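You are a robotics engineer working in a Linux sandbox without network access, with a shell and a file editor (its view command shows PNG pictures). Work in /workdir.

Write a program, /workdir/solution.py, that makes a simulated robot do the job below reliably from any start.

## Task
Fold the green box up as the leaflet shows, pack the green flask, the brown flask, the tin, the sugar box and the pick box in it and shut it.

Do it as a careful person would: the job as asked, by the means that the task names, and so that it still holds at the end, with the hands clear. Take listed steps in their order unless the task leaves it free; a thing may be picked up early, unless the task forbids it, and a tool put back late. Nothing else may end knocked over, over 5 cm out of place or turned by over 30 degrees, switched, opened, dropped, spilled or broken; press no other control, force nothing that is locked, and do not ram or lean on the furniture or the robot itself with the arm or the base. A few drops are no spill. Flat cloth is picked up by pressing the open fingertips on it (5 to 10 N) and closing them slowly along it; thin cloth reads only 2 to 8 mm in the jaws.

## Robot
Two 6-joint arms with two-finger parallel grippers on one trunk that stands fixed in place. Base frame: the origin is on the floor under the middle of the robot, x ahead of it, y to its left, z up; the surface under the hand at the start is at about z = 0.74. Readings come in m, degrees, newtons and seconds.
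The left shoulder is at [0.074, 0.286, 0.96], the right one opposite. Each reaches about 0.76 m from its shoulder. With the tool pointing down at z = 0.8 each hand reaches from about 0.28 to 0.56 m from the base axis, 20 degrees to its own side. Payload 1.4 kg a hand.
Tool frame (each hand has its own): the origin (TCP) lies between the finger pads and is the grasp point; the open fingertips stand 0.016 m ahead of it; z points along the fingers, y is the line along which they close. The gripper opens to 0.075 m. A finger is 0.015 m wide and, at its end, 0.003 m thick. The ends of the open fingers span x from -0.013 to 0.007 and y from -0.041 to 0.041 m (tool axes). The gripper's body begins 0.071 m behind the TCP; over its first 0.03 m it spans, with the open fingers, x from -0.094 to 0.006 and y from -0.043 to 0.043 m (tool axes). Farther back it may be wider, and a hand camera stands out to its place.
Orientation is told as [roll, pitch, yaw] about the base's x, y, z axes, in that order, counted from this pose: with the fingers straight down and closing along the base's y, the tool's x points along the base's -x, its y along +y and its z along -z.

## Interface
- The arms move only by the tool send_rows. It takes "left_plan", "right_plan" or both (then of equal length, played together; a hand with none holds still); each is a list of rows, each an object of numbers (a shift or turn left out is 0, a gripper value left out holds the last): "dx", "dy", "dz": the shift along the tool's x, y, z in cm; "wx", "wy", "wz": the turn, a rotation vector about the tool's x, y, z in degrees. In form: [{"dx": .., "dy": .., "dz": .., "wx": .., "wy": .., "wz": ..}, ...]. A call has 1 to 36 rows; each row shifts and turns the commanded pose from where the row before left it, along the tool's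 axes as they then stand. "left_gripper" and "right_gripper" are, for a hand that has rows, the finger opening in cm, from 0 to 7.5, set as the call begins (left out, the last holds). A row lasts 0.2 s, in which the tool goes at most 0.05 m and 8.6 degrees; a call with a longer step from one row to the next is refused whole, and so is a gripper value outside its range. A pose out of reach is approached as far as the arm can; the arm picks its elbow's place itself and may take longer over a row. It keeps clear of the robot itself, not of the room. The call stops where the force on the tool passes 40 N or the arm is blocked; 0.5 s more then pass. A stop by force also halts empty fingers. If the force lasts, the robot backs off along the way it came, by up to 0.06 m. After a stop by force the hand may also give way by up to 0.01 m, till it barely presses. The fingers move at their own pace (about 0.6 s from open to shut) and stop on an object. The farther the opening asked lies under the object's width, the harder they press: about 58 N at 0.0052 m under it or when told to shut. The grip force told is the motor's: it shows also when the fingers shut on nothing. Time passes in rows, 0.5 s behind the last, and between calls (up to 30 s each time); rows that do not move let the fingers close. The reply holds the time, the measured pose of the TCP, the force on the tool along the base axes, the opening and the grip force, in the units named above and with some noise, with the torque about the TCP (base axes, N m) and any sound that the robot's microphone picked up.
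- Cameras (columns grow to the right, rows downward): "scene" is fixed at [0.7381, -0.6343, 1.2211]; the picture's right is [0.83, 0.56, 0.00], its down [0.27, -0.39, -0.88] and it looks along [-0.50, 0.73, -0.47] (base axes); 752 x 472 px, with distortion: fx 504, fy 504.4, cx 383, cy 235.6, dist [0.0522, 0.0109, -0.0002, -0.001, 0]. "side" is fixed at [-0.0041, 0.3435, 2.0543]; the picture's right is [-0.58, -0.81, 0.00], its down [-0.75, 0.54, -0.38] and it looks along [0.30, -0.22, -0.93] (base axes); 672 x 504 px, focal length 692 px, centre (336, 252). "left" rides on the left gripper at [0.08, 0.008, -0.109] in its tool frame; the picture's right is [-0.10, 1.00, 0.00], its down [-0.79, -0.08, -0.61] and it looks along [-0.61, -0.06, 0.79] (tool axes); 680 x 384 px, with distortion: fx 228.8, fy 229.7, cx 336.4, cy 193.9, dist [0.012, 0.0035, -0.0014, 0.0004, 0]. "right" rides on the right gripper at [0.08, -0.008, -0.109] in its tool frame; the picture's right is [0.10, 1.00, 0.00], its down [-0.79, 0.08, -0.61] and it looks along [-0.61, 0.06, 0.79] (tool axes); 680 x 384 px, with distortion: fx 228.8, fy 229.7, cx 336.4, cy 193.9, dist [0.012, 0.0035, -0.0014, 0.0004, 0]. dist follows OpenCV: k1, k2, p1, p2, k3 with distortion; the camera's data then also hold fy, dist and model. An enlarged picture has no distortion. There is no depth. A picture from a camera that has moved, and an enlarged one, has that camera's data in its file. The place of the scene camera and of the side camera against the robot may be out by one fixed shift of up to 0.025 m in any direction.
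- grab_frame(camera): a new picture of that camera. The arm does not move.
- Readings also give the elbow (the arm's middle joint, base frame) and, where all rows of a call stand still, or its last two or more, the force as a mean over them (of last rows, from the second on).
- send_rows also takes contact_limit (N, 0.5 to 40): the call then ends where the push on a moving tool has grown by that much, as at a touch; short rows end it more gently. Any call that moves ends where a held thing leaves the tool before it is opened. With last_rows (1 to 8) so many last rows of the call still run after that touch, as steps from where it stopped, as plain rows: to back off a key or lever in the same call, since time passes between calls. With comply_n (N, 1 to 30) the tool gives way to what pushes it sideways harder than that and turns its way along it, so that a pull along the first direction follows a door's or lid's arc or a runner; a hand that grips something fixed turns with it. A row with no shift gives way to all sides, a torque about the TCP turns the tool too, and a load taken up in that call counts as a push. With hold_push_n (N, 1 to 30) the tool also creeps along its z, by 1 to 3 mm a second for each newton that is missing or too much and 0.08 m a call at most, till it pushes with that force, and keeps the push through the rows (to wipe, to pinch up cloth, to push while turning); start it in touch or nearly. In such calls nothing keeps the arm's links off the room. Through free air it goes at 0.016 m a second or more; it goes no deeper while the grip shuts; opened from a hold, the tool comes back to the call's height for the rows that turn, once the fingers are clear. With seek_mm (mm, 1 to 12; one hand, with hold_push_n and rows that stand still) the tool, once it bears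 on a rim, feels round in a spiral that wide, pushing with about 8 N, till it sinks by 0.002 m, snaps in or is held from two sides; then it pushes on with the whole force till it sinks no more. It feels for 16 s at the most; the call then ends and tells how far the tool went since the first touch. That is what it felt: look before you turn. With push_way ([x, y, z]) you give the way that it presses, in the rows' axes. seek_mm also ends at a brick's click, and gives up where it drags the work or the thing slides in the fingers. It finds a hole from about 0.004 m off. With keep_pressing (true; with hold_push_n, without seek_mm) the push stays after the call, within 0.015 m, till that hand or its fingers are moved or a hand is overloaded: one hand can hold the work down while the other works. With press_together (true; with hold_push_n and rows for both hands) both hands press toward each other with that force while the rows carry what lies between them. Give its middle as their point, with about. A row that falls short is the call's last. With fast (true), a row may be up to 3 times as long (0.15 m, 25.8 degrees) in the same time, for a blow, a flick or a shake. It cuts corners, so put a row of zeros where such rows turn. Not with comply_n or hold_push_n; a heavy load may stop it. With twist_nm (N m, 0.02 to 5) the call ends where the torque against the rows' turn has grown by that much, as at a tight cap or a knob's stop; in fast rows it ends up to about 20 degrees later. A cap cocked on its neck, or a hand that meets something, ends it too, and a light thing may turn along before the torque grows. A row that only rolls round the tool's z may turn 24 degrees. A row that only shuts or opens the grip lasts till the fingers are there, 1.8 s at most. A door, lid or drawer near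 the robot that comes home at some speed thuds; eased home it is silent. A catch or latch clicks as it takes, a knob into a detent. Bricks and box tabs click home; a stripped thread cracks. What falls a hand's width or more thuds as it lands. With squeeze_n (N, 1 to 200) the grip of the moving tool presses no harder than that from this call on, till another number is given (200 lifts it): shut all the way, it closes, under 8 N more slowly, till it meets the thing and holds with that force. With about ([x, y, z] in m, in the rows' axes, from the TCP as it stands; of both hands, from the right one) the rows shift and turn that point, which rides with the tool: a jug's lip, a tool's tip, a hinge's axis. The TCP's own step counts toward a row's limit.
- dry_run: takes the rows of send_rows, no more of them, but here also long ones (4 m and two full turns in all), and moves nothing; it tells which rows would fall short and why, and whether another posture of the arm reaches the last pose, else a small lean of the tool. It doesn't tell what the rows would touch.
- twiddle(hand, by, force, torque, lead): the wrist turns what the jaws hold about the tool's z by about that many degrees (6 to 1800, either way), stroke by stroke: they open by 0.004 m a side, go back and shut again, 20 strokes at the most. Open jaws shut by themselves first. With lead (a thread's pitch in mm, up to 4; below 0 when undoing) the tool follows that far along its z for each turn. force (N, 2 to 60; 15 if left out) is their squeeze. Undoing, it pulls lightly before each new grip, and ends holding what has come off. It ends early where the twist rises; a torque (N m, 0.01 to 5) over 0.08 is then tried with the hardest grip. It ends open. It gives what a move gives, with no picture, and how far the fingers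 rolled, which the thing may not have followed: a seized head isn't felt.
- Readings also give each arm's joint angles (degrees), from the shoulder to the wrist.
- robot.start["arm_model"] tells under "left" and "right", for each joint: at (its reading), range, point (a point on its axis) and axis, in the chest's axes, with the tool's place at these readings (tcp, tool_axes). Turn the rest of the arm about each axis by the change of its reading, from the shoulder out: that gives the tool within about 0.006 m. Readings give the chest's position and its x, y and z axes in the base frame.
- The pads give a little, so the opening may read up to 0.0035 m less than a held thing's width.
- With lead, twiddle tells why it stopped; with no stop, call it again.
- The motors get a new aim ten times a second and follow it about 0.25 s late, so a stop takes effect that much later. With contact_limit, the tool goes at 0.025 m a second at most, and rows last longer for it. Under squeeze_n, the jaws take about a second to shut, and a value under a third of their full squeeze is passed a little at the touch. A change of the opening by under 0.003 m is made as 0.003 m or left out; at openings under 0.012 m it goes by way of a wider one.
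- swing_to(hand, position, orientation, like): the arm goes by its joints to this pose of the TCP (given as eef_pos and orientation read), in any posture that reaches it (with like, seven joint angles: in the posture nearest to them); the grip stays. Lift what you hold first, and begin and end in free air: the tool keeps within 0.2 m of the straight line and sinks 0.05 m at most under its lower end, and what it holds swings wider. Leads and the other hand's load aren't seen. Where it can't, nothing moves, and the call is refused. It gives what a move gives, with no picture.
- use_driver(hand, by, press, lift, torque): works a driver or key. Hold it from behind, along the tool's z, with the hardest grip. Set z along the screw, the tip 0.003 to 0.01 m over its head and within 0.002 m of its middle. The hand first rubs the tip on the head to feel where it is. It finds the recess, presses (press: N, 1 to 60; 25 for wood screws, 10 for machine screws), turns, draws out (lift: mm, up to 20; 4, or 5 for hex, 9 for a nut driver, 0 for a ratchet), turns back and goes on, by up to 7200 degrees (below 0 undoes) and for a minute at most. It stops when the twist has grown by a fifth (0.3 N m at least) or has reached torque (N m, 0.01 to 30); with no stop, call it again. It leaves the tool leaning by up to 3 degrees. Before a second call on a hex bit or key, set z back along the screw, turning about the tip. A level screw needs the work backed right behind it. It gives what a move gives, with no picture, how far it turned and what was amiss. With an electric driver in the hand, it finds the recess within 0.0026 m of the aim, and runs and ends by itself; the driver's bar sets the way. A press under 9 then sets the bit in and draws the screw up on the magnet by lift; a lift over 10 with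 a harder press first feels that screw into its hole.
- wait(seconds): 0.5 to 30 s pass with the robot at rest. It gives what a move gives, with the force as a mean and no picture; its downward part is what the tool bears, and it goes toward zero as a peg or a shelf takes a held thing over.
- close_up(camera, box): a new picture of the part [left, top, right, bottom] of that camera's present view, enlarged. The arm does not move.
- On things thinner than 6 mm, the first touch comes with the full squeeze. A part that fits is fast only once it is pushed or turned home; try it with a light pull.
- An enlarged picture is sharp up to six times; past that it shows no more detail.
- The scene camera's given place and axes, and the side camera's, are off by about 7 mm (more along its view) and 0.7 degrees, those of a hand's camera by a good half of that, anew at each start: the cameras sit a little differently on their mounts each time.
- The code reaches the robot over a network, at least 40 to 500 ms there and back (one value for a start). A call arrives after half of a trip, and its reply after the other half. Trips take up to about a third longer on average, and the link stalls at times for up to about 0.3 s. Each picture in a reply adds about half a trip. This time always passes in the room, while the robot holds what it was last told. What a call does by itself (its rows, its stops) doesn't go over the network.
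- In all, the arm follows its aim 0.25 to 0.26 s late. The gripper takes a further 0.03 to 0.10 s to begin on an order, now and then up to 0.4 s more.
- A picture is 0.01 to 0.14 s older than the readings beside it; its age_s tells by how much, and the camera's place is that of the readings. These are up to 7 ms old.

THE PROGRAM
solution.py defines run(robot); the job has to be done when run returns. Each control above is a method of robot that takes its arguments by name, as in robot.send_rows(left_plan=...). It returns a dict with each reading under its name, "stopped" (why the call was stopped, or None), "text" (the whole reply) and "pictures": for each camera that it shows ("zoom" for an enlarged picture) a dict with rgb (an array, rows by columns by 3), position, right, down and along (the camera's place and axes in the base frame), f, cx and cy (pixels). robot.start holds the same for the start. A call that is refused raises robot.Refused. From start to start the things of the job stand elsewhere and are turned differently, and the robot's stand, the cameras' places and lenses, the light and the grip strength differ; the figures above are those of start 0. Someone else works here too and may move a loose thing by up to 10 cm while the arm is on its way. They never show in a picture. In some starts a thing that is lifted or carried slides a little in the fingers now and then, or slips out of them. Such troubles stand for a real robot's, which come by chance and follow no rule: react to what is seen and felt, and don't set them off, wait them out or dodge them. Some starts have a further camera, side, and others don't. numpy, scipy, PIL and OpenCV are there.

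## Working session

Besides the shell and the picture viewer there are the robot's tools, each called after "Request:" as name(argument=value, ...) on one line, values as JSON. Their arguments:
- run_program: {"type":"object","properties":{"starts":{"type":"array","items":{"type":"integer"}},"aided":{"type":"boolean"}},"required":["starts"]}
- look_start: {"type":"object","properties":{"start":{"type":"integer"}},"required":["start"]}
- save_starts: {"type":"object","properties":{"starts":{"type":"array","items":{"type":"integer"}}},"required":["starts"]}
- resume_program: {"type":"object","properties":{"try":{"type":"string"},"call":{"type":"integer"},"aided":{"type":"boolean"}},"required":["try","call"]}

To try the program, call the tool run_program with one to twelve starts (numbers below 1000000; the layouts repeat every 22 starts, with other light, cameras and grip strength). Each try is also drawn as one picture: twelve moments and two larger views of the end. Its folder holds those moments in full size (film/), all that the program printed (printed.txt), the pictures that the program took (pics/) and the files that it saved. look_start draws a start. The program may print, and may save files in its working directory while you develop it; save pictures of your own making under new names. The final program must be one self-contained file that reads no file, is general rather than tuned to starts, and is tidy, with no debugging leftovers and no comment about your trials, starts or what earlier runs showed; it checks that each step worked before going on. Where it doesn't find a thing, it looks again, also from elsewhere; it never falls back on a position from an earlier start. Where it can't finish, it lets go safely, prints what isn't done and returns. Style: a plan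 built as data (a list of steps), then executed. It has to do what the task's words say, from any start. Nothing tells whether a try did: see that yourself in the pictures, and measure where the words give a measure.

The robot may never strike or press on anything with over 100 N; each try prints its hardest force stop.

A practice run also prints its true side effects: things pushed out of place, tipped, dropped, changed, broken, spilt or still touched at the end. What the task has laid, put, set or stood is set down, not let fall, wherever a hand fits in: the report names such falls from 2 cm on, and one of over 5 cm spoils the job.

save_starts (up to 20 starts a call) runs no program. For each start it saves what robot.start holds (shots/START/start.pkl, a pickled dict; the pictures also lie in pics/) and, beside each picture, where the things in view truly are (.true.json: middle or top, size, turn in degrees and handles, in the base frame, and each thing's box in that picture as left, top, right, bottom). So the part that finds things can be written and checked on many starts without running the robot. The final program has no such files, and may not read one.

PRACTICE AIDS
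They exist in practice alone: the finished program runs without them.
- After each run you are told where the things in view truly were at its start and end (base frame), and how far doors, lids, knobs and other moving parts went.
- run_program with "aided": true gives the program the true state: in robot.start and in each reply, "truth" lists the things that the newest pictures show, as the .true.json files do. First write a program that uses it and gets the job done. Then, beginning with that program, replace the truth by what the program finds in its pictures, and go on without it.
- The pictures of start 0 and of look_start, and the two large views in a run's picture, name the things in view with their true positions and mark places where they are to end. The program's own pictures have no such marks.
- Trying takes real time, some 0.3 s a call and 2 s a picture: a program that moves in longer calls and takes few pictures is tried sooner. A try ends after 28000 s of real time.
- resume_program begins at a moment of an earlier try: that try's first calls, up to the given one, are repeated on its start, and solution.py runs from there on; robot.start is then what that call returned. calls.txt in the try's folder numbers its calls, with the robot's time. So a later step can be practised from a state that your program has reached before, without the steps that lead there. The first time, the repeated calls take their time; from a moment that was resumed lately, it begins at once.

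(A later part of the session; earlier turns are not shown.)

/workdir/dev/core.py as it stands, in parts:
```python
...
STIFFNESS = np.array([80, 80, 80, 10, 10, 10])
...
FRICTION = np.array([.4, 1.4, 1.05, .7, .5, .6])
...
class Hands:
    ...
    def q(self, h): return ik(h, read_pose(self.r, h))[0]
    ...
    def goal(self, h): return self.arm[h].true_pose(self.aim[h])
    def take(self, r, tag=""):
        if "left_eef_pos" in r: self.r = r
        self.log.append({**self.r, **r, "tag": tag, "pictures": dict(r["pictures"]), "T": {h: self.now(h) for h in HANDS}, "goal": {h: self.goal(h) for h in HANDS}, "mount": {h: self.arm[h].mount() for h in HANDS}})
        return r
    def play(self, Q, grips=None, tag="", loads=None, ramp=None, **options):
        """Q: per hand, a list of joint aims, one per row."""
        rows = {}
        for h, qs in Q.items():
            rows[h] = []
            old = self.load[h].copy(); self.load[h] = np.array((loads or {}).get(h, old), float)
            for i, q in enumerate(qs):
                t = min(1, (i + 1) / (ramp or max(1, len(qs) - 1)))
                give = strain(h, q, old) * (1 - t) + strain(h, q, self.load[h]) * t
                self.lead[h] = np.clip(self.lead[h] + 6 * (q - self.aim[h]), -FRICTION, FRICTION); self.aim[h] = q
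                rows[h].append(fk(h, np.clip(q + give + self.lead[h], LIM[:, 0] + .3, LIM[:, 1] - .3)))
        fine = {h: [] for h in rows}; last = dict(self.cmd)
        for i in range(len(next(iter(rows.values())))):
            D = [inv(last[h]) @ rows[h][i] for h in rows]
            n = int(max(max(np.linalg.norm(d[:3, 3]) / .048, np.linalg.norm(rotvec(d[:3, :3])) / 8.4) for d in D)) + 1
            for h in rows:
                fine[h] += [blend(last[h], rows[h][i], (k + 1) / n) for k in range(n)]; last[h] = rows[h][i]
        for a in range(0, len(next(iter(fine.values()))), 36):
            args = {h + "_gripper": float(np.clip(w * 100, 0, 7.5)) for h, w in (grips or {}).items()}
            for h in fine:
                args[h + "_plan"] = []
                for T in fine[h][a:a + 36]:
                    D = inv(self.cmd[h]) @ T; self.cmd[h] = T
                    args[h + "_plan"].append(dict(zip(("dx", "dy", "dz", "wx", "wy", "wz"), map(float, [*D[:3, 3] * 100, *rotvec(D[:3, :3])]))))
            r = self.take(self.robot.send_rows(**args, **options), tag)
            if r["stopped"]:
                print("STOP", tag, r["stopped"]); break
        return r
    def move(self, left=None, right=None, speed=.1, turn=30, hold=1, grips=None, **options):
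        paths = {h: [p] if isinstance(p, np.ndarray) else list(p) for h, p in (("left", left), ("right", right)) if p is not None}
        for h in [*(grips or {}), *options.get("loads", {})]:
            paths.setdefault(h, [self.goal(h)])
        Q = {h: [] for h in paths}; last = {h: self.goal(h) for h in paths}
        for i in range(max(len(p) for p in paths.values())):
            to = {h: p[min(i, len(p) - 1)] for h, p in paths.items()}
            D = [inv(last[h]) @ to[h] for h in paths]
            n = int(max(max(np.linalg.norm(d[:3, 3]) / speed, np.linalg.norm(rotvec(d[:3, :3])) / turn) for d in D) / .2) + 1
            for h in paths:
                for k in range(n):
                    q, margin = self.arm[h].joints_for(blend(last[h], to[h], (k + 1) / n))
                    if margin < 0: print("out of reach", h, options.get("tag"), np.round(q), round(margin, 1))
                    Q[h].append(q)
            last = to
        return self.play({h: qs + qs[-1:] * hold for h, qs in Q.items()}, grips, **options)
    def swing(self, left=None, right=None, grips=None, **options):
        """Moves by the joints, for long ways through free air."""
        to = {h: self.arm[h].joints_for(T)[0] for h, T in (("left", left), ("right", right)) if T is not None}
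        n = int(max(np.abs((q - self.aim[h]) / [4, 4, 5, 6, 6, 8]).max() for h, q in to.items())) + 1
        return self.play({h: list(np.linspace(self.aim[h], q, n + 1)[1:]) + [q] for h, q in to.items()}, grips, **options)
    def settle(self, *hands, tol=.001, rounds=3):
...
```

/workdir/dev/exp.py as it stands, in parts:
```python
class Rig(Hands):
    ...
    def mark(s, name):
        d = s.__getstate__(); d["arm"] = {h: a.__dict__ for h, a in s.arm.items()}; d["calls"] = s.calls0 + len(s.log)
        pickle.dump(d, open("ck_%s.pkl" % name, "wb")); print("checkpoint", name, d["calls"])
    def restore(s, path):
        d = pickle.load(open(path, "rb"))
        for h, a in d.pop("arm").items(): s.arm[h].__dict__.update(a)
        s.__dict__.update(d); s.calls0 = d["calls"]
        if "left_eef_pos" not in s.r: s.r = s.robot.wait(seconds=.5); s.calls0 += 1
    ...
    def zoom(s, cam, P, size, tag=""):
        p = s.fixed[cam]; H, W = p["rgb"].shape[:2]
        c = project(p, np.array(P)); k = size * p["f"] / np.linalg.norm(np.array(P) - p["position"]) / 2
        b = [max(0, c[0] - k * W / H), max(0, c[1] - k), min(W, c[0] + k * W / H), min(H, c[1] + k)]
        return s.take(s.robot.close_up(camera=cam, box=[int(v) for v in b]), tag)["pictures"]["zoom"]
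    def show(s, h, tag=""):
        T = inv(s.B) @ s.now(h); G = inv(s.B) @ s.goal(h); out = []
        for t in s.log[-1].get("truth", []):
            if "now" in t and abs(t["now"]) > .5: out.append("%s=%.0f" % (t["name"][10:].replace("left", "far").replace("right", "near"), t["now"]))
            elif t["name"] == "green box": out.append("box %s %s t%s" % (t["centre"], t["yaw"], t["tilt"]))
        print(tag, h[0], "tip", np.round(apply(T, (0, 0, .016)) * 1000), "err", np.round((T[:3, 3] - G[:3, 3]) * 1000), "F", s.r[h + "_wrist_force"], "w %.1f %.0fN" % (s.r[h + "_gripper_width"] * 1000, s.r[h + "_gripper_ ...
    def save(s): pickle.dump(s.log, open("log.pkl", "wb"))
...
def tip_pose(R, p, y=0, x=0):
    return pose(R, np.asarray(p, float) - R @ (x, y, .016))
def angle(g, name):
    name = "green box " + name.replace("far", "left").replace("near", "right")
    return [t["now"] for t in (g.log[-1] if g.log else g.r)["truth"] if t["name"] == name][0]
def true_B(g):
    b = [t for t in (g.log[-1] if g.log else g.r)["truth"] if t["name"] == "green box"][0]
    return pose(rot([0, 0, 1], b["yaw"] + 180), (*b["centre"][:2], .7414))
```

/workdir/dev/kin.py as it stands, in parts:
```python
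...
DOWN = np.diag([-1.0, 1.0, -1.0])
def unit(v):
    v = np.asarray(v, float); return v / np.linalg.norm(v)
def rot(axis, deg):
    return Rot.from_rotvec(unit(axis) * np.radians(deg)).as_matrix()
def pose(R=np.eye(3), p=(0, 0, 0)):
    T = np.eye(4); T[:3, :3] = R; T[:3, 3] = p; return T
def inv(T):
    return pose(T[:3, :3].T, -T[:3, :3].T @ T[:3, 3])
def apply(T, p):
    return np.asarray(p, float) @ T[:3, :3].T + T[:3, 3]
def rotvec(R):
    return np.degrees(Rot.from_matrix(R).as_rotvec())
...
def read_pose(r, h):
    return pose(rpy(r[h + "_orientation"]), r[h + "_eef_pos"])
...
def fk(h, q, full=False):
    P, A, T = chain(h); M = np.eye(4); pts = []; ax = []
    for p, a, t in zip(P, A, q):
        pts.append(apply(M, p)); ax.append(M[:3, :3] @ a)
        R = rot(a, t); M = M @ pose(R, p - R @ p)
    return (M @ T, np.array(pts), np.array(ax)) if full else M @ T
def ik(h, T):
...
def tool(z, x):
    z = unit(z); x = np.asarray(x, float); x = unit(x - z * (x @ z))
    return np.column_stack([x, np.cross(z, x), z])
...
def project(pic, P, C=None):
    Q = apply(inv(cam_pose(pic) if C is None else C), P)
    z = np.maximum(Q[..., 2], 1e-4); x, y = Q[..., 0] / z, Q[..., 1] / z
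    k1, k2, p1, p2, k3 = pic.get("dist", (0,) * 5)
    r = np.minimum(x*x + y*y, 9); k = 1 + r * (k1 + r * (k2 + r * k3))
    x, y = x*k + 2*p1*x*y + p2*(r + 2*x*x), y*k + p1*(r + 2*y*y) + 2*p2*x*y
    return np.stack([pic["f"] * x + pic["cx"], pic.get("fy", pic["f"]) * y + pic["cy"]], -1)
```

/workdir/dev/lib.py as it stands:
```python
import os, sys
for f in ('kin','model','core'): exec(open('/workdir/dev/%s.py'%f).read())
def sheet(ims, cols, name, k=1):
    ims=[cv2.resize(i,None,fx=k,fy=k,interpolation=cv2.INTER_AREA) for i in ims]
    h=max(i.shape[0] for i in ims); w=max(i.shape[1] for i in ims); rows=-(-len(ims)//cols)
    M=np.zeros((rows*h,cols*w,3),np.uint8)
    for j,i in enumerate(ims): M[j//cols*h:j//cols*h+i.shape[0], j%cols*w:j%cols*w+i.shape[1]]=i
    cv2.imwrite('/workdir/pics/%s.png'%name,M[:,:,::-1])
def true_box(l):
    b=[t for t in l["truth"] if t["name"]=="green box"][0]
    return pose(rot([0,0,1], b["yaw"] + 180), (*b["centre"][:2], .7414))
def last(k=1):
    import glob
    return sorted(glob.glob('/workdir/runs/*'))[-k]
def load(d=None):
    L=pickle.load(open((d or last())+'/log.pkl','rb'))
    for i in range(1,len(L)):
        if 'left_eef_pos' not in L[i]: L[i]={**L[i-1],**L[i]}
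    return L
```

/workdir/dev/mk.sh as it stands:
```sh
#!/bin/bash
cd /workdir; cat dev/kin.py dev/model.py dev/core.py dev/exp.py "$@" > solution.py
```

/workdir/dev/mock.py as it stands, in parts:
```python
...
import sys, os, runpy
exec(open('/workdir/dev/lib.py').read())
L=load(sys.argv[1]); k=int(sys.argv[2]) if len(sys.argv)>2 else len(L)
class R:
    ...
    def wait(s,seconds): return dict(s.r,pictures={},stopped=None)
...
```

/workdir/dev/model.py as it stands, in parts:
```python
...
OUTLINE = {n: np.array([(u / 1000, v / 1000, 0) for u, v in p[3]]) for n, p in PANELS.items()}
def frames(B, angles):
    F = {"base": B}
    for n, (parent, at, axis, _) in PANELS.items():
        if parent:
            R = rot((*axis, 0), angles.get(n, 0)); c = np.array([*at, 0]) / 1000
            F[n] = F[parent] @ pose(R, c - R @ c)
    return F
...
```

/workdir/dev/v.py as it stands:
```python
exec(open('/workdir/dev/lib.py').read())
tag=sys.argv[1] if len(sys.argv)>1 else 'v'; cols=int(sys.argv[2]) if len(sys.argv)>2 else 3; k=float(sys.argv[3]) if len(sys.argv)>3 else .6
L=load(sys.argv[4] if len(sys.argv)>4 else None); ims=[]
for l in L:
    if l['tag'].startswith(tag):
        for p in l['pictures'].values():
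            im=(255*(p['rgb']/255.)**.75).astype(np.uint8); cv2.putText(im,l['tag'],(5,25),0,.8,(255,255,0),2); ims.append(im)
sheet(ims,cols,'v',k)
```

Request:
resume_program(try="007_start0", call=28, aided=true)

```text
start 0: the program ran to its end; ended at 88 s after 25 calls; force stops 0; side effects: kit box is still touched; picture: runs/012_start0/film.png
truly, at the start (base frame, m): green box middle [0.371, 0.251, 0.741], turned -179.0 degrees; green flask middle [0.387, -0.256, 0.758], turned -86.0 degrees; green box inside top [0.371, 0.249, 0.743], turned -179.0 degrees; brown flask middle [0.311, -0.262, 0.758], turned -86.0 degrees; tin middle [0.519, -0.201, 0.757], turned -86.0 degrees; sugar box middle [0.526, -0.291, 0.758], turned -86.0 degrees; pick box middle [0.456, -0.251, 0.757], turned -86.0 degrees; green box right lid wing middle [0.251, 0.035, 0.741], turned to 0.0 degrees (shut 90.0, open 0.0); green box lid middle [0.373, 0.04, 0.741], turned to 0.0 degrees (shut 90.0, open 0.0); green box right back ear middle [0.239, 0.142, 0.741], turned to 0.0 degrees (shut 90.0, open 0.0); green box back wall middle [0.372, 0.143, 0.741], turned to -0.0 degrees (shut 90.0, open 0.0); green box lid flap middle [0.374, -0.059, 0.741], turned to 0.0 degrees (shut 90.0, open 0.0); kit goods board middle [0.418, -0.254, 0.744], turned -86.0 degrees; green box right side middle [0.238, 0.25, 0.741], turned to 0.0 degrees (shut 90.0, open 0.0); green box left lid wing middle [0.496, 0.038, 0.741], turned to 0.0 degrees (shut 90.0, open 0.0); green box left back ear middle [0.505, 0.145, 0.741], turned to 0.0 degrees (shut 90.0, open 0.0)
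truly, at the end (base frame, m): green box middle [0.368, 0.251, 0.741], turned -179.0 degrees; green flask middle [0.387, -0.256, 0.758], turned -86.0 degrees; green box inside top [0.368, 0.25, 0.743], turned -179.0 degrees; brown flask middle [0.311, -0.262, 0.758], turned -86.0 degrees; tin middle [0.519, -0.201, 0.757], turned -86.0 degrees; sugar box middle [0.526, -0.291, 0.758], turned -86.0 degrees; pick box middle [0.456, -0.251, 0.757], turned -86.0 degrees; green box left side middle [0.501, 0.253, 0.744], turned to 4.7 degrees (shut 90.0, open 0.0); green box left back ear middle [0.503, 0.146, 0.744], turned to 0.0 degrees (shut 90.0, open 0.0); green box left front ear middle [0.5, 0.361, 0.744], turned to -0.0 degrees (shut 90.0, open 0.0); green box back wall middle [0.37, 0.143, 0.741], turned to 0.0 degrees (shut 90.0, open 0.0); green box front wall middle [0.367, 0.36, 0.742], turned to 0.0 degrees (shut 90.0, open 0.0); green box wall top middle [0.366, 0.389, 0.742], turned to -0.0 degrees (shut 90.0, open 0.0); green box inner wall middle [0.366, 0.419, 0.742], turned to -0.0 degrees (shut 90.0, open 0.0); green box left lid wing middle [0.494, 0.039, 0.742], turned to 0.0 degrees (shut 90.0, open 0.0); box leaflet middle [0.683, 0.213, 0.873], turned -92.0 degrees
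truly, parts that move: green box right lid wing turns from 90 (shut) to 0 (open) degrees: 0 at the start, 0 to 0 on the way, 0 at the end; green box lid turns from 90 (shut) to 0 (open) degrees: 0 at the start, 0 to 0 on the way, 0 at the end; green box right back ear turns from 90 (shut) to 0 (open) degrees: 0 at the start, 0 to 0 on the way, 0 at the end; green box back wall turns from 90 (shut) to 0 (open) degrees: -0 at the start, -0 to -0 on the way, 0 at the end; green box lid flap turns from 90 (shut) to 0 (open) degrees: 0 at the start, 0 to 0 on the way, 0 at the end; green box right side turns from 90 (shut) to 0 (open) degrees: 0 at the start, 0 to 0 on the way, 0 at the end; green box left lid wing turns from 90 (shut) to 0 (open) degrees: 0 at the start, 0 to 0 on the way, 0 at the end; green box left back ear turns from 90 (shut) to 0 (open) degrees: 0 at the start, 0 to 0 on the way, 0 at the end
press l tip [127.  -1.  -6.] err [-0. -1. -5.] F [-7.2, 0.9, 22.7] w 74.6 0N | box [0.371, 0.251, 0.741] -179.0 t0
close l tip [127.  -2.  -4.] err [ 3. -2. -4.] F [3.7, -0.8, 19.1] w 65.0 15N | box [0.372, 0.251, 0.741] -179.0 t0, far side=1
roll 0 l tip [127.  -2.  -3.] err [ 2. -2. -4.] F [4.6, -0.5, 18.6] w 64.7 14N | box [0.372, 0.251, 0.741] -179.0 t0, far side=4
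roll 3 l tip [127.  -3.  -1.] err [ 2. -2. -4.] F [5.1, -0.3, 18.7] w 64.7 14N | box [0.372, 0.251, 0.741] -179.0 t0, far side=8
roll 6 l tip [126.  -3.   1.] err [ 1. -2. -4.] F [5.5, -0.8, 18.2] w 64.5 12N | box [0.372, 0.251, 0.741] -179.0 t0, far side=11
roll 9 l tip [124.  -3.   2.] err [ 0. -2. -5.] F [5.8, 0.5, 17.9] w 64.2 11N | box [0.372, 0.251, 0.741] -179.0 t0, far side=15
roll 12 l tip [122.  -3.   3.] err [-1. -2. -5.] F [5.1, 0.3, 16.2] w 64.0 10N | box [0.372, 0.251, 0.741] -179.0 t0, far side=19
roll 15 l tip [120.  -3.   4.] err [-3. -2. -6.] F [4.1, 0.5, 16.0] w 56.7 0N | box [0.37, 0.251, 0.741] -179.0 t0, far side=4
off l tip [123.   0.  18.] err [-0.  0. -3.] F [-1.4, 1.3, -2.7] w 74.9 0N | box [0.366, 0.251, 0.741] -179.0 t0, far side=4
press2 l tip [121.  -1.  -5.] err [-1. -1. -7.] F [-4.0, 0.4, 16.7] w 74.9 0N | box [0.366, 0.251, 0.741] -179.0 t0, far side=4
close2 l tip [121.  -2.  -3.] err [ 1. -2. -3.] F [6.6, -1.1, 15.8] w 70.7 7N | box [0.367, 0.251, 0.741] -179.0 t0, far side=5
roll 5 l tip [119.  -4.   1.] err [ 0. -3. -3.] F [4.9, -0.9, 14.8] w 70.2 6N | box [0.367, 0.251, 0.741] -179.0 t0, far side=11
roll 12 l tip [114.  -4.   4.] err [-5. -4. -5.] F [3.8, -0.7, 14.2] w 55.9 0N | box [0.366, 0.251, 0.741] -179.0 t0, far side=5
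roll 20 l tip [102.  -4.   4.] err [-9. -4. -7.] F [2.4, -0.8, 13.9] w 32.8 0N | box [0.367, 0.251, 0.741] -179.0 t0, far side=5
roll 28 l tip [91. -5.  0.] err [-8. -4. -9.] F [3.3, -0.7, 8.3] w 4.7 0N | box [0.368, 0.251, 0.741] -179.0 t0, far side=5
roll 20 l tip [89. -2. -3.] err [ 1. -2. -5.] F [-3.6, -0.9, 16.7] w 0.0 25N | box [0.368, 0.251, 0.741] -179.0 t0, far side=5
roll 10 l tip [90. -2. -3.] err [ 5. -2. -4.] F [-3.5, -0.9, 17.6] w 0.0 25N | box [0.368, 0.251, 0.741] -179.0 t0, far side=5
roll 0 l tip [91. -2. -3.] err [ 6. -2. -4.] F [-5.4, -0.8, 18.1] w 0.0 25N | box [0.368, 0.251, 0.741] -179.0 t0, far side=5
checkpoint s2 53
```

```bash
cd /workdir && cat > dev/e3.py <<'EOF'
def run(robot):
    g = Rig(robot); g.restore("/workdir/runs/007_start0/ck_hover.pkl")
    try:
        B = g.B; h = "left"; off = B @ inv(true_B(g))
        R0 = tool((0, 0, -1), (0, 1, 0)); s = np.sign(R0[0, 1]); H = .1064; L = .053
        def P(beta, w, a, z=.0014):
            return B @ tip_pose(rot((0, -1, 0), beta) @ R0, (H - a, 0, z), y=-s * w / 2)
        def down(f, y): return {h: np.r_[0, 0, -f, 0, y * s, .016]}
        for a, beta, sq, f in ((.007, 32, 20, 26), (.009, 42, 16, 20), (.009, 30, 14, 16)):
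            B = off @ true_B(g); th = angle(g, "far side"); w = a + L * np.cos(np.radians(th)); wo = min(.075, w + .009)
            g.move(left=P(-2, wo, a, z=.012), grips={h: wo}, loads=down(0, 0)); g.settle(h)
            g.move(left=P(-2, wo, a), speed=.03); g.move(loads=down(f, -.012 if th < 5 else -wo / 2), hold=1); g.show(h, "press")
            g.move(left=P(-2, w, a), grips={h: 0}, squeeze_n=sq, hold=1); g.show(h, "close"); w = g.r["left_gripper_width"]
            g.move(left=[P(b, w, a) for b in np.linspace(0, beta, 4)[1:]], turn=35, hold=0, loads=down(f, -w / 2), ramp=1); g.show(h, "roll")
            g.zoom("scene", apply(B, (.12, 0, .02)), .2, "v")
            g.move(left=P(beta, .075, a, z=.006), loads=down(0, 0), grips={h: .075}); g.show(h, "off")
            g.move(left=P(0, .075, a, z=.012)); g.show(h, "back")
        g.mark("s2")
        B = off @ true_B(g); th = angle(g, "far side")
        g.move(left=P(0, .075, .004, z=.006), loads=down(0, 0))
        for w in (.05, .035, .02, .01, 0):
            g.move(left=P(0, w, .003, z=.006), grips={h: w}, squeeze_n=40, speed=.03); g.show(h, "shut %.3f" % w)
        def W(th, r=.008):
            R = rot((0, -1, 0), th - 90); return B @ tip_pose(R @ R0, np.array([H, 0, 0]) + R @ (0, 0, r))
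        for th in (90, 105, 120, 135):
            g.move(left=W(th, .02), loads=down(4, 0)); g.show(h, "fold %d" % th)
            g.move(left=W(th - 10, .025), grips={h: .05}, loads=down(0, 0)); g.show(h, "free")
            g.zoom("scene", apply(B, (.12, 0, .02)), .2, "v")
            B = off @ true_B(g)
            g.move(left=W(angle(g, "far side"), .02)); g.move(grips={h: 0}, hold=3)
        g.move(grips={h: .04}); g.move(left=W(110, .09))
        for i in range(3): g.take(robot.wait(seconds=20)); g.show(h, "wait")
    finally: g.save()
EOF
dev/mk.sh dev/e3.py && python3 dev/mock.py runs/007_start0 28
```

```text
mock calls
54
reach problems
86
out of reach left None [ 10.  87.  14. 105.  84. -85.] -16.7
out of reach left None [ 10.  88.  14. 109.  83. -86.] -25.2
out of reach left None [ 10.  90.  14. 113.  82. -87.] -46.2
out of reach left None [  9.  92.  14. 117.  82. -88.] -66.4
```

Request:
resume_program(try="007_start0", call=28, aided=true)

```text
start 0: the program ran to its end; ended at 193 s after 60 calls; force stops 0; side effects: none; picture: runs/013_start0/film.png
truly, at the start (base frame, m): green box middle [0.371, 0.251, 0.741], turned -179.0 degrees; green flask middle [0.387, -0.256, 0.758], turned -86.0 degrees; green box inside top [0.371, 0.249, 0.743], turned -179.0 degrees; brown flask middle [0.311, -0.262, 0.758], turned -86.0 degrees; tin middle [0.519, -0.201, 0.757], turned -86.0 degrees; sugar box middle [0.526, -0.291, 0.758], turned -86.0 degrees; pick box middle [0.456, -0.251, 0.757], turned -86.0 degrees; green box right lid wing middle [0.251, 0.035, 0.741], turned to 0.0 degrees (shut 90.0, open 0.0); green box lid middle [0.373, 0.04, 0.741], turned to 0.0 degrees (shut 90.0, open 0.0); green box right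 back ear middle [0.239, 0.142, 0.741], turned to 0.0 degrees (shut 90.0, open 0.0); green box back wall middle [0.372, 0.143, 0.741], turned to -0.0 degrees (shut 90.0, open 0.0); green box lid flap middle [0.374, -0.059, 0.741], turned to 0.0 degrees (shut 90.0, open 0.0); kit goods board middle [0.418, -0.254, 0.744], turned -86.0 degrees; green box right side middle [0.238, 0.25, 0.741], turned to 0.0 degrees (shut 90.0, open 0.0); green box left lid wing middle [0.496, 0.038, 0.741], turned to 0.0 degrees (shut 90.0, open 0.0); green box left back ear middle [0.505, 0.145, 0.741], turned to 0.0 degrees (shut 90.0, open 0.0)
truly, at the end (base frame, m): green box middle [0.276, 0.244, 0.742], turned -177.0 degrees; green flask middle [0.387, -0.256, 0.758], turned -86.0 degrees; green box inside top [0.276, 0.242, 0.743], turned -177.0 degrees; brown flask middle [0.311, -0.262, 0.758], turned -86.0 degrees; tin middle [0.519, -0.201, 0.757], turned -86.0 degrees; sugar box middle [0.526, -0.291, 0.758], turned -86.0 degrees; pick box middle [0.456, -0.251, 0.757], turned -86.0 degrees; green box left side middle [0.408, 0.25, 0.75], turned to 19.2 degrees (shut 90.0, open 0.0); green box left back ear middle [0.413, 0.143, 0.75], turned to 0.1 degrees (shut 90.0, open 0.0); green box left front ear middle [0.402, 0.357, 0.75], turned to 0.1 degrees (shut 90.0, open 0.0); green box back wall middle [0.281, 0.135, 0.742], turned to -0.0 degrees (shut 90.0, open 0.0); green box front wall middle [0.271, 0.352, 0.742], turned to 0.0 degrees (shut 90.0, open 0.0); green box left lid wing middle [0.409, 0.035, 0.742], turned to 0.4 degrees (shut 90.0, open 0.0); box leaflet middle [0.683, 0.213, 0.873], turned -92.0 degrees; green box wall top middle [0.269, 0.382,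 0.742], turned to 0.0 degrees (shut 90.0, open 0.0); green box inner wall middle [0.268, 0.411, 0.742], turned to 0.0 degrees (shut 90.0, open 0.0)
truly, parts that move: green box right lid wing turns from 90 (shut) to 0 (open) degrees: 0 at the start, 0 to 0 on the way, 0 at the end; green box lid turns from 90 (shut) to 0 (open) degrees: 0 at the start, 0 to 0 on the way, -0 at the end; green box right back ear turns from 90 (shut) to 0 (open) degrees: 0 at the start, 0 to 0 on the way, 0 at the end; green box back wall turns from 90 (shut) to 0 (open) degrees: -0 at the start, -0 to -0 on the way, -0 at the end; green box lid flap turns from 90 (shut) to 0 (open) degrees: 0 at the start, 0 to 0 on the way, 0 at the end; green box right side turns from 90 (shut) to 0 (open) degrees: 0 at the start, 0 to 0 on the way, 0 at the end; green box left lid wing turns from 90 (shut) to 0 (open) degrees: 0 at the start, 0 to 0.4 on the way, 0.4 at the end; green box left back ear turns from 90 (shut) to 0 (open) degrees: 0 at the start, 0 to 0.1 on the way, 0.1 at the end
 76.  55. 104.  80. -89.] -15.8
out of reach left None [ 11.  70.  62.  96.  80. -88.] -8.2
out of reach left None [ 12.  65.  69.  89.  81. -87.] -0.8
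fold 120 l tip [94. -7.  2.] err [ 76.  -2. -15.] F [7.4, -1.9, 0.9] w 0.5 0N | box [0.305, 0.247, 0.742] -179.0 t0, far side=2
free l tip [90. -8.  8.] err [ 68.  -3. -16.] F [-15.8, 1.0, 7.1] w 48.6 0N | box [0.304, 0.247, 0.742] -179.0 t0, far side=16
out of reach left None [ 12.  76.  44.  97.  81. -86.] -8.5
out of reach left None [ 11.  93.  14. 116.  80. -87.] -27.9
out of reach left None [ 11.  95.  14. 120.  80. -88.] -31.8
out of reach left None [ 10.  97.  14. 124.  79. -89.] -42.6
out of reach left None [ 10.  99.  14. 128.  79. -90.] -60.8
out of reach left None [ 10. 101.  14. 131.  79. -91.] -77.9
out of reach left None [ 10. 103.  14. 135.  78. -92.] -93.7
out of reach left None [ 10. 103.  14. 135.  78. -92.] -47.3
out of reach left None [ 10.  89.  37. 120.  79. -91.] -31.8
out of reach left None [ 10.  82.  48. 111.  79. -90.] -22.6
out of reach left None [ 11.  75.  57. 102.  79. -89.] -14.2
out of reach left None [ 11.  69.  65.  94.  80. -87.] -6.2
fold 135 l tip [90. -8.  6.] err [84. -5. -5.] F [3.2, -1.0, -0.5] w 0.0 29N | box [0.294, 0.246, 0.742] -178.0 t0, far side=16
free l tip [88. -9.  9.] err [ 79.  -6. -10.] F [-8.5, 0.2, 5.5] w 49.1 0N | box [0.279, 0.244, 0.742] -177.0 t0, far side=20
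out of reach left None [ 11.  74.  51.  94.  80. -85.] -6.1
out of reach left None [ 11.  84.  34. 107.  79. -86.] -19.0
out of reach left None [ 10.  96.  14. 121.  78. -87.] -33.0
out of reach left None [ 10.  98.  14. 125.  78. -89.] -36.9
out of reach left None [ 10. 100.  14. 129.  77. -90.] -45.5
out of reach left None [ 10. 102.  14. 133.  77. -91.] -61.1
out of reach left None [ 10. 102.  14. 133.  77. -91.] -44.6
out of reach left None [ 10. 102.  14. 132.  77. -91.] -44.5
out of reach left None [ 10.  87.  40. 116.  77. -90.] -28.1
out of reach left None [ 10.  78.  52. 107.  78. -88.] -19.0
out of reach left None [ 11.  71.  61.  99.  78. -87.] -11.2
out of reach left None [ 11.  64.  69.  92.  78. -86.] -3.9
wait l tip [79. -8.  9.] err [108.  -4. -77.] F [3.9, -0.6, 0.3] w 39.8 0N | box [0.276, 0.244, 0.742] -177.0 t0, far side=19
wait l tip [78. -8.  9.] err [108.  -4. -77.] F [2.2, -0.6, -0.4] w 39.8 0N | box [0.276, 0.244, 0.742] -177.0 t0, far side=19
wait l tip [78. -8.  9.] err [107.  -4. -76.] F [1.7, 0.3, -1.0] w 39.8 0N | box [0.276, 0.244, 0.742] -177.0 t0, far side=19
```

```bash
cd /workdir && grep -v "out of reach" runs/013_start0/printed.txt | head -24 | cut -c1-150; python3 dev/v.py v 3 .55
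```

```text
press l tip [127.  -1.  -8.] err [-7. -1. -9.] F [1.2, -0.2, 27.9] w 69.9 0N | box [0.371, 0.251, 0.741] -179.0 t0
close l tip [125.  -2.  -7.] err [-4. -2. -7.] F [6.2, -1.1, 20.8] w 64.2 17N | box [0.372, 0.251, 0.741] -179.0 t0, far side=1
roll l tip [104.  -4.  -0.] err [-22.  -3. -18.] F [1.7, -1.6, 17.6] w 17.9 0N | box [0.369, 0.251, 0.741] -179.0 t0, far side=14
off l tip [134.  -3.  31.] err [ 3. -3.  5.] F [-2.0, 0.0, -1.1] w 74.4 0N | box [0.357, 0.25, 0.742] -179.0 t0, far side=14
back l tip [138.   0.  13.] err [1. 1. 1.] F [-7.8, 0.4, 1.2] w 74.4 0N | box [0.357, 0.25, 0.742] -179.0 t0, far side=14
press l tip [115.  -2.  -5.] err [-3. -1. -6.] F [-0.8, 0.2, 21.5] w 68.4 0N | box [0.356, 0.25, 0.741] -178.0 t0, far side=14
close l tip [116.  -3.  -3.] err [ 2. -2. -4.] F [1.3, -0.5, 16.5] w 51.2 10N | box [0.354, 0.249, 0.741] -179.0 t0, far side=16
roll l tip [90. -4.  8.] err [-12.  -3. -10.] F [-3.0, 0.1, 27.4] w 45.2 17N | box [0.342, 0.25, 0.741] -180.0 t0, far side=58
off l tip [115.   0.  35.] err [3. 1. 4.] F [-0.9, -1.2, -2.8] w 74.9 0N | box [0.34, 0.251, 0.742] -180.0 t0, far side=25
back l tip [123.  -0.  12.] err [2. 1. 0.] F [-6.0, 0.7, 0.6] w 74.9 0N | box [0.342, 0.251, 0.742] -180.0 t0, far side=24
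press l tip [98. -2. -5.] err [-4. -0. -5.] F [-2.0, 1.2, 18.0] w 65.8 0N | box [0.342, 0.251, 0.742] -180.0 t0, far side=24
close l tip [97. -2. -3.] err [ 0. -0. -3.] F [5.0, 1.1, 8.7] w 58.5 8N | box [0.343, 0.251, 0.742] -180.0 t0, far side=25
roll l tip [85. -5. 10.] err [-8. -3. -6.] F [4.4, 0.1, 11.4] w 43.2 11N | box [0.333, 0.251, 0.741] 179.0 t0, far side=58
off l tip [106.  -3.  28.] err [ 5. -1.  3.] F [-0.9, -1.8, -3.4] w 74.9 0N | box [0.329, 0.25, 0.742] 180.0 t0, far side=27
back l tip [110.  -2.  12.] err [4. 0. 0.] F [-4.8, 0.4, 0.7] w 74.9 0N | box [0.329, 0.25, 0.742] 180.0 t0, far side=26
checkpoint s2 57
shut 0.050 l tip [83. -1.  2.] err [-3.  2. -4.] F [6.5, -0.2, -1.8] w 50.2 0N | box [0.323, 0.249, 0.742] -180.0 t0, far side=26
shut 0.035 l tip [83. -2.  7.] err [4. 0. 1.] F [6.5, -0.6, -0.1] w 36.1 0N | box [0.317, 0.249, 0.741] -180.0 t0, far side=27
STOP  stopped in row 3 (left hand): the held thing left the tool; the commanded pose is now the measured one
shut 0.020 l tip [80. -2. 20.] err [ 9.  0. 14.] F [0.0, -0.2, 2.5] w 19.5 12N | box [0.315, 0.248, 0.741] 180.0 t0, far side=45
shut 0.010 l tip [75. -1. 27.] err [ 9.  1. 21.] F [3.0, -0.9, 6.2] w 12.2 22N | box [0.315, 0.248, 0.741] 180.0 t0, far side=58
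shut 0.000 l tip [71. -2. 30.] err [ 9.  0. 24.] F [3.3, -1.2, 8.8] w 9.6 31N | box [0.315, 0.248, 0.741] 180.0 t0, far side=65
fold 90 l tip [56.  1. 36.] err [-8.  3. 16.] F [-5.8, 0.4, 4.5] w 2.3 58N | box [0.316, 0.248, 0.742] 180.0 t0, far side=86
free l tip [79.  1. 33.] err [10.  3.  8.] F [-8.2, 0.8, 1.4] w 50.2 0N | box [0.301, 0.246, 0.742] -179.0 t0, far side=41
```

View /workdir/pics/v.png

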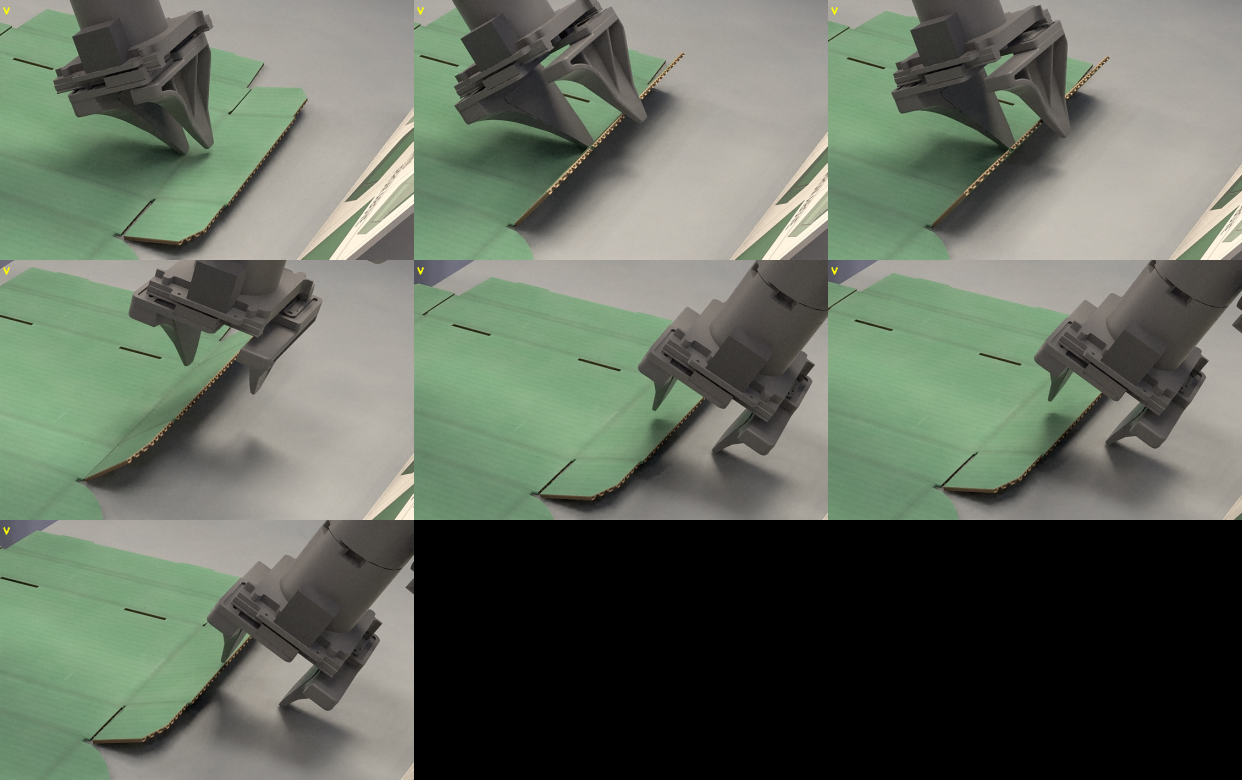

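```bash
cd /workdir
python3 - <<'EOF'
import re
s=open('/workdir/dev/core.py').read()
s=s.replace('''                print("STOP", tag, r["stopped"]); break
''','''                print("STOP", tag, r["stopped"][:90])
                for h in fine: self.resync(h)
                break
''').replace('''    def play(self, Q,''','''    def resync(self, h):
        self.cmd[h] = read_pose(self.r, h); self.aim[h] = self.q(h); self.lead[h] = np.zeros(6); self.load[h] = np.zeros(6)
    def play(self, Q,''').replace('''                    if margin < 0: print("out of reach", h, options.get("tag"), np.round(q), round(margin, 1))
''','''                    if margin < worst[0]: worst = margin, h, np.round(q)
''').replace('''        Q = {h: [] for h in paths}; last = {h: self.goal(h) for h in paths}
''','''        Q = {h: [] for h in paths}; last = {h: self.goal(h) for h in paths}; worst = (0,)
''').replace('''            last = to
        return''','''            last = to
        if worst[0] < 0: print("out of reach", options.get("tag"), *worst)
        return''')
open('/workdir/dev/core.py','w').write(s)
EOF
cat > /tmp/lay.py <<'EOF'
exec(open('/workdir/dev/lib.py').read())
import json,glob
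ims=[]
for n in range(20):
    st=pickle.load(open('/workdir/shots/%d/start.pkl'%n,'rb'))
    T={}
    for f in glob.glob('/workdir/shots/%d/pics/*.true.json'%n):
        for t in json.load(open(f))['things']: T[t['name']]=t
    # top view: x up, y left ; 1px=4mm
    X,Y=np.meshgrid(np.arange(.9,-.1,-.0035),np.arange(.75,-.55,-.0035),indexing='ij')
    P=np.stack([X,Y,X*0+.74],-1); pic=st['pictures']['side']; xy=project(pic,P).astype(np.float32)
    im=cv2.remap(pic['rgb'],xy[...,0],xy[...,1],cv2.INTER_LINEAR)
    px=lambda p:(int((.75-p[1])/.0035),int((.9-p[0])/.0035))
    for y in(.3,-.3): cv2.circle(im,px((.06,y)),4,(255,0,0),-1)
    cv2.circle(im,px((.06,-.3)),int(.62/.0035),(255,255,0),1)
    B=pose(rot([0,0,1],T['green box']['yaw']+180),T['green box']['centre'])
    for k,F in frames(B,{}).items(): cv2.polylines(im,[np.array([px(p) for p in apply(F,OUTLINE[k])])],True,(255,0,255),1)
    b=T.get('kit goods board')
    if b:
        c=apply(pose(rot([0,0,1],b['yaw']),b['centre']),np.array([[1,1,0],[1,-1,0],[-1,-1,0],[-1,1,0]])*b['size']/2)
        cv2.polylines(im,[np.array([px(p) for p in c])],True,(0,255,255),1)
    cv2.putText(im,str(n),(5,25),0,.8,(255,255,0),2); ims.append(im)
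sheet(ims,5,'v',1)
EOF
python3 /tmp/lay.py
```

```text
(no output)
```

View /workdir/pics/v.png

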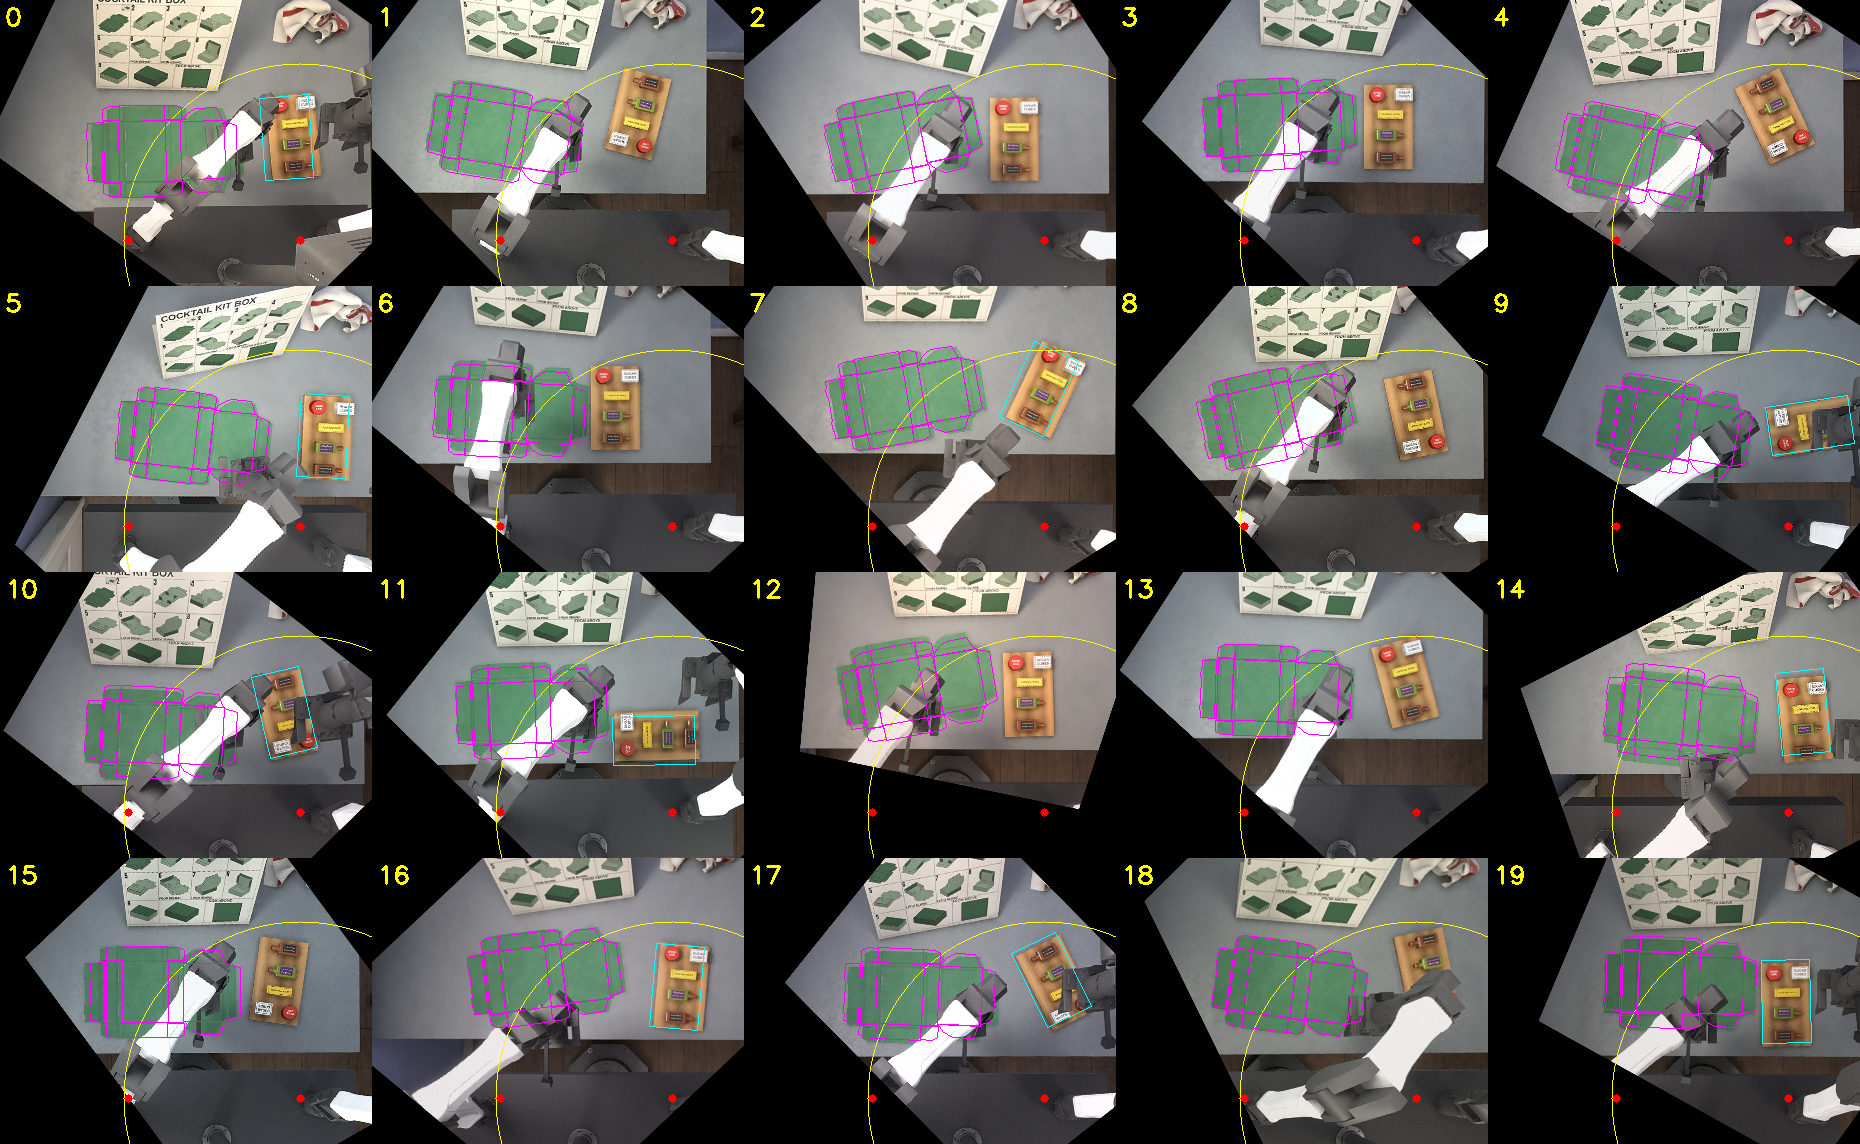

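```bash
cd /workdir && cat >> dev/exp.py <<'EOF'
def lean_pose(h, p, tilt, spin=0, lean=0):
    e = unit((np.asarray(p) - [.06, .3 if h == "left" else -.3, 0]) * [1, 1, 0])
    return tip_pose(rot(np.cross(e, (0, 0, 1)), tilt) @ rot(e, lean) @ rot((0, 0, 1), spin) @ tool((0, 0, -1), -e), p)
def felt(g, h):
    """Force at the fingertip as the joints' deflection tells it."""
    q = g.q(h); c = ik(h, g.cmd[h])[0]; tau = np.radians(c - q - g.lead[h]) * STIFFNESS; T, P, A = fk(h, q, True)
    J = np.cross(A, apply(T, (0, 0, .016)) - P); w = 1 / (np.radians(FRICTION) * STIFFNESS)
    return np.linalg.lstsq(J * w[:, None], tau * w, rcond=None)[0]
EOF
cat > dev/e3.py <<'EOF'
def run(robot):
    g = Rig(robot); g.restore("/workdir/runs/013_start0/ck_s2.pkl")
    try:
        h = "left"; off = pose(p=g.B[:3, 3] - [.371, .251, .7414]); B = g.B = off @ true_B(g)
        R0 = tool((0, 0, -1), (0, 1, 0)); H = .1064; L = .053
        g.move(left=B @ tip_pose(R0, (.13, 0, .07))); 
        for spin, lean in ((0, 0), (90, 0), (-90, 0)):
            out = []
            for x, y in ((.26, .25), (.23, .25), (.2, .25), (.17, .25), (.2, .1), (.17, .1)):
                D = inv(g.cmd[h]) @ tip_pose(rot((0, 0, 1), spin) @ DOWN, (x, y, .745))
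                t = robot.dry_run(left_plan=[dict(zip(("dx", "dy", "dz", "wx", "wy", "wz"), map(float, [*D[:3, 3] * 100, *rotvec(D[:3, :3])])))]).get("text", "") if hasattr(robot, "dry_run") else ""
                out.append("%s %s: %s" % (x, y, t[:130]))
            open("dry.txt", "a").write("spin %d\n" % spin + "\n".join(out) + "\n")
        g.calls0 += 18
        p = apply(B, (-.01, -.01, .0014)); g.swing(right=lean_pose("right", p + [0, 0, .05], 35), grips={"right": 0})
        g.move(right=lean_pose("right", p, 35), left=B @ tip_pose(R0, (.175, 0, .06)), speed=.05, grips={"left": 0}); g.move(loads={"right": [0, 0, -22, 0, 0, .016]}, hold=2); g.show("right", "hold")
        def S(th, f=1):
            t = np.radians(th); n = np.array([np.sin(t), 0, -np.cos(t)]); e = np.array([np.cos(t), 0, np.sin(t)])
            p = e * L + (.004, 0, -.011) if th < 90 else e * .042 + n * .0044
            F = -n * f * .27 * t / .044
            return dict(left=B @ tip_pose(rot((0, 1, 0), np.interp(th, (30, 90, 130), (10, 10, 0))) @ R0, p + (H, 0, 0)), loads={h: np.r_[B[:3, :3] @ F, 0, 0, .016]})
        g.move(left=B @ tip_pose(rot((0, 1, 0), 10) @ R0, (.17, 0, .01))); g.settle(h)
        def back():
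            g.move(left=B @ tip_pose(R0, (H + .03, 0, .045)), loads={h: np.zeros(6)}, speed=.05); g.show(h, "free")
        for th in (30, 50, 70, 90, 110, 130, 150, 165, 180):
            g.move(**S(th), hold=1, speed=.05); g.show(h, "th %d F%s" % (th, np.round(felt(g, h), 1)))
            if th in (90, 150, 180): g.zoom("scene", apply(B, (.07, 0, .03)), .22, "v")
        g.mark("flat")
        for th in (150, 120, 90): g.move(**S(th, (th - 90) / 90), speed=.05, hold=0)
        back(); g.zoom("scene", apply(B, (.07, 0, .03)), .22, "v")
        g.take(robot.wait(seconds=30)); g.show(h, "wait")
        for th in (90, 120, 150, 180): g.move(**S(th), speed=.05, hold=0)
        g.take(robot.wait(seconds=30)); g.show(h, "held")
        for th in (150, 120, 90): g.move(**S(th, (th - 90) / 90), speed=.05, hold=0)
        back()
    finally: g.save()
EOF
dev/mk.sh dev/e3.py && python3 dev/mock.py runs/013_start0 29
```

```text
mock calls 28 reach problems 0
```

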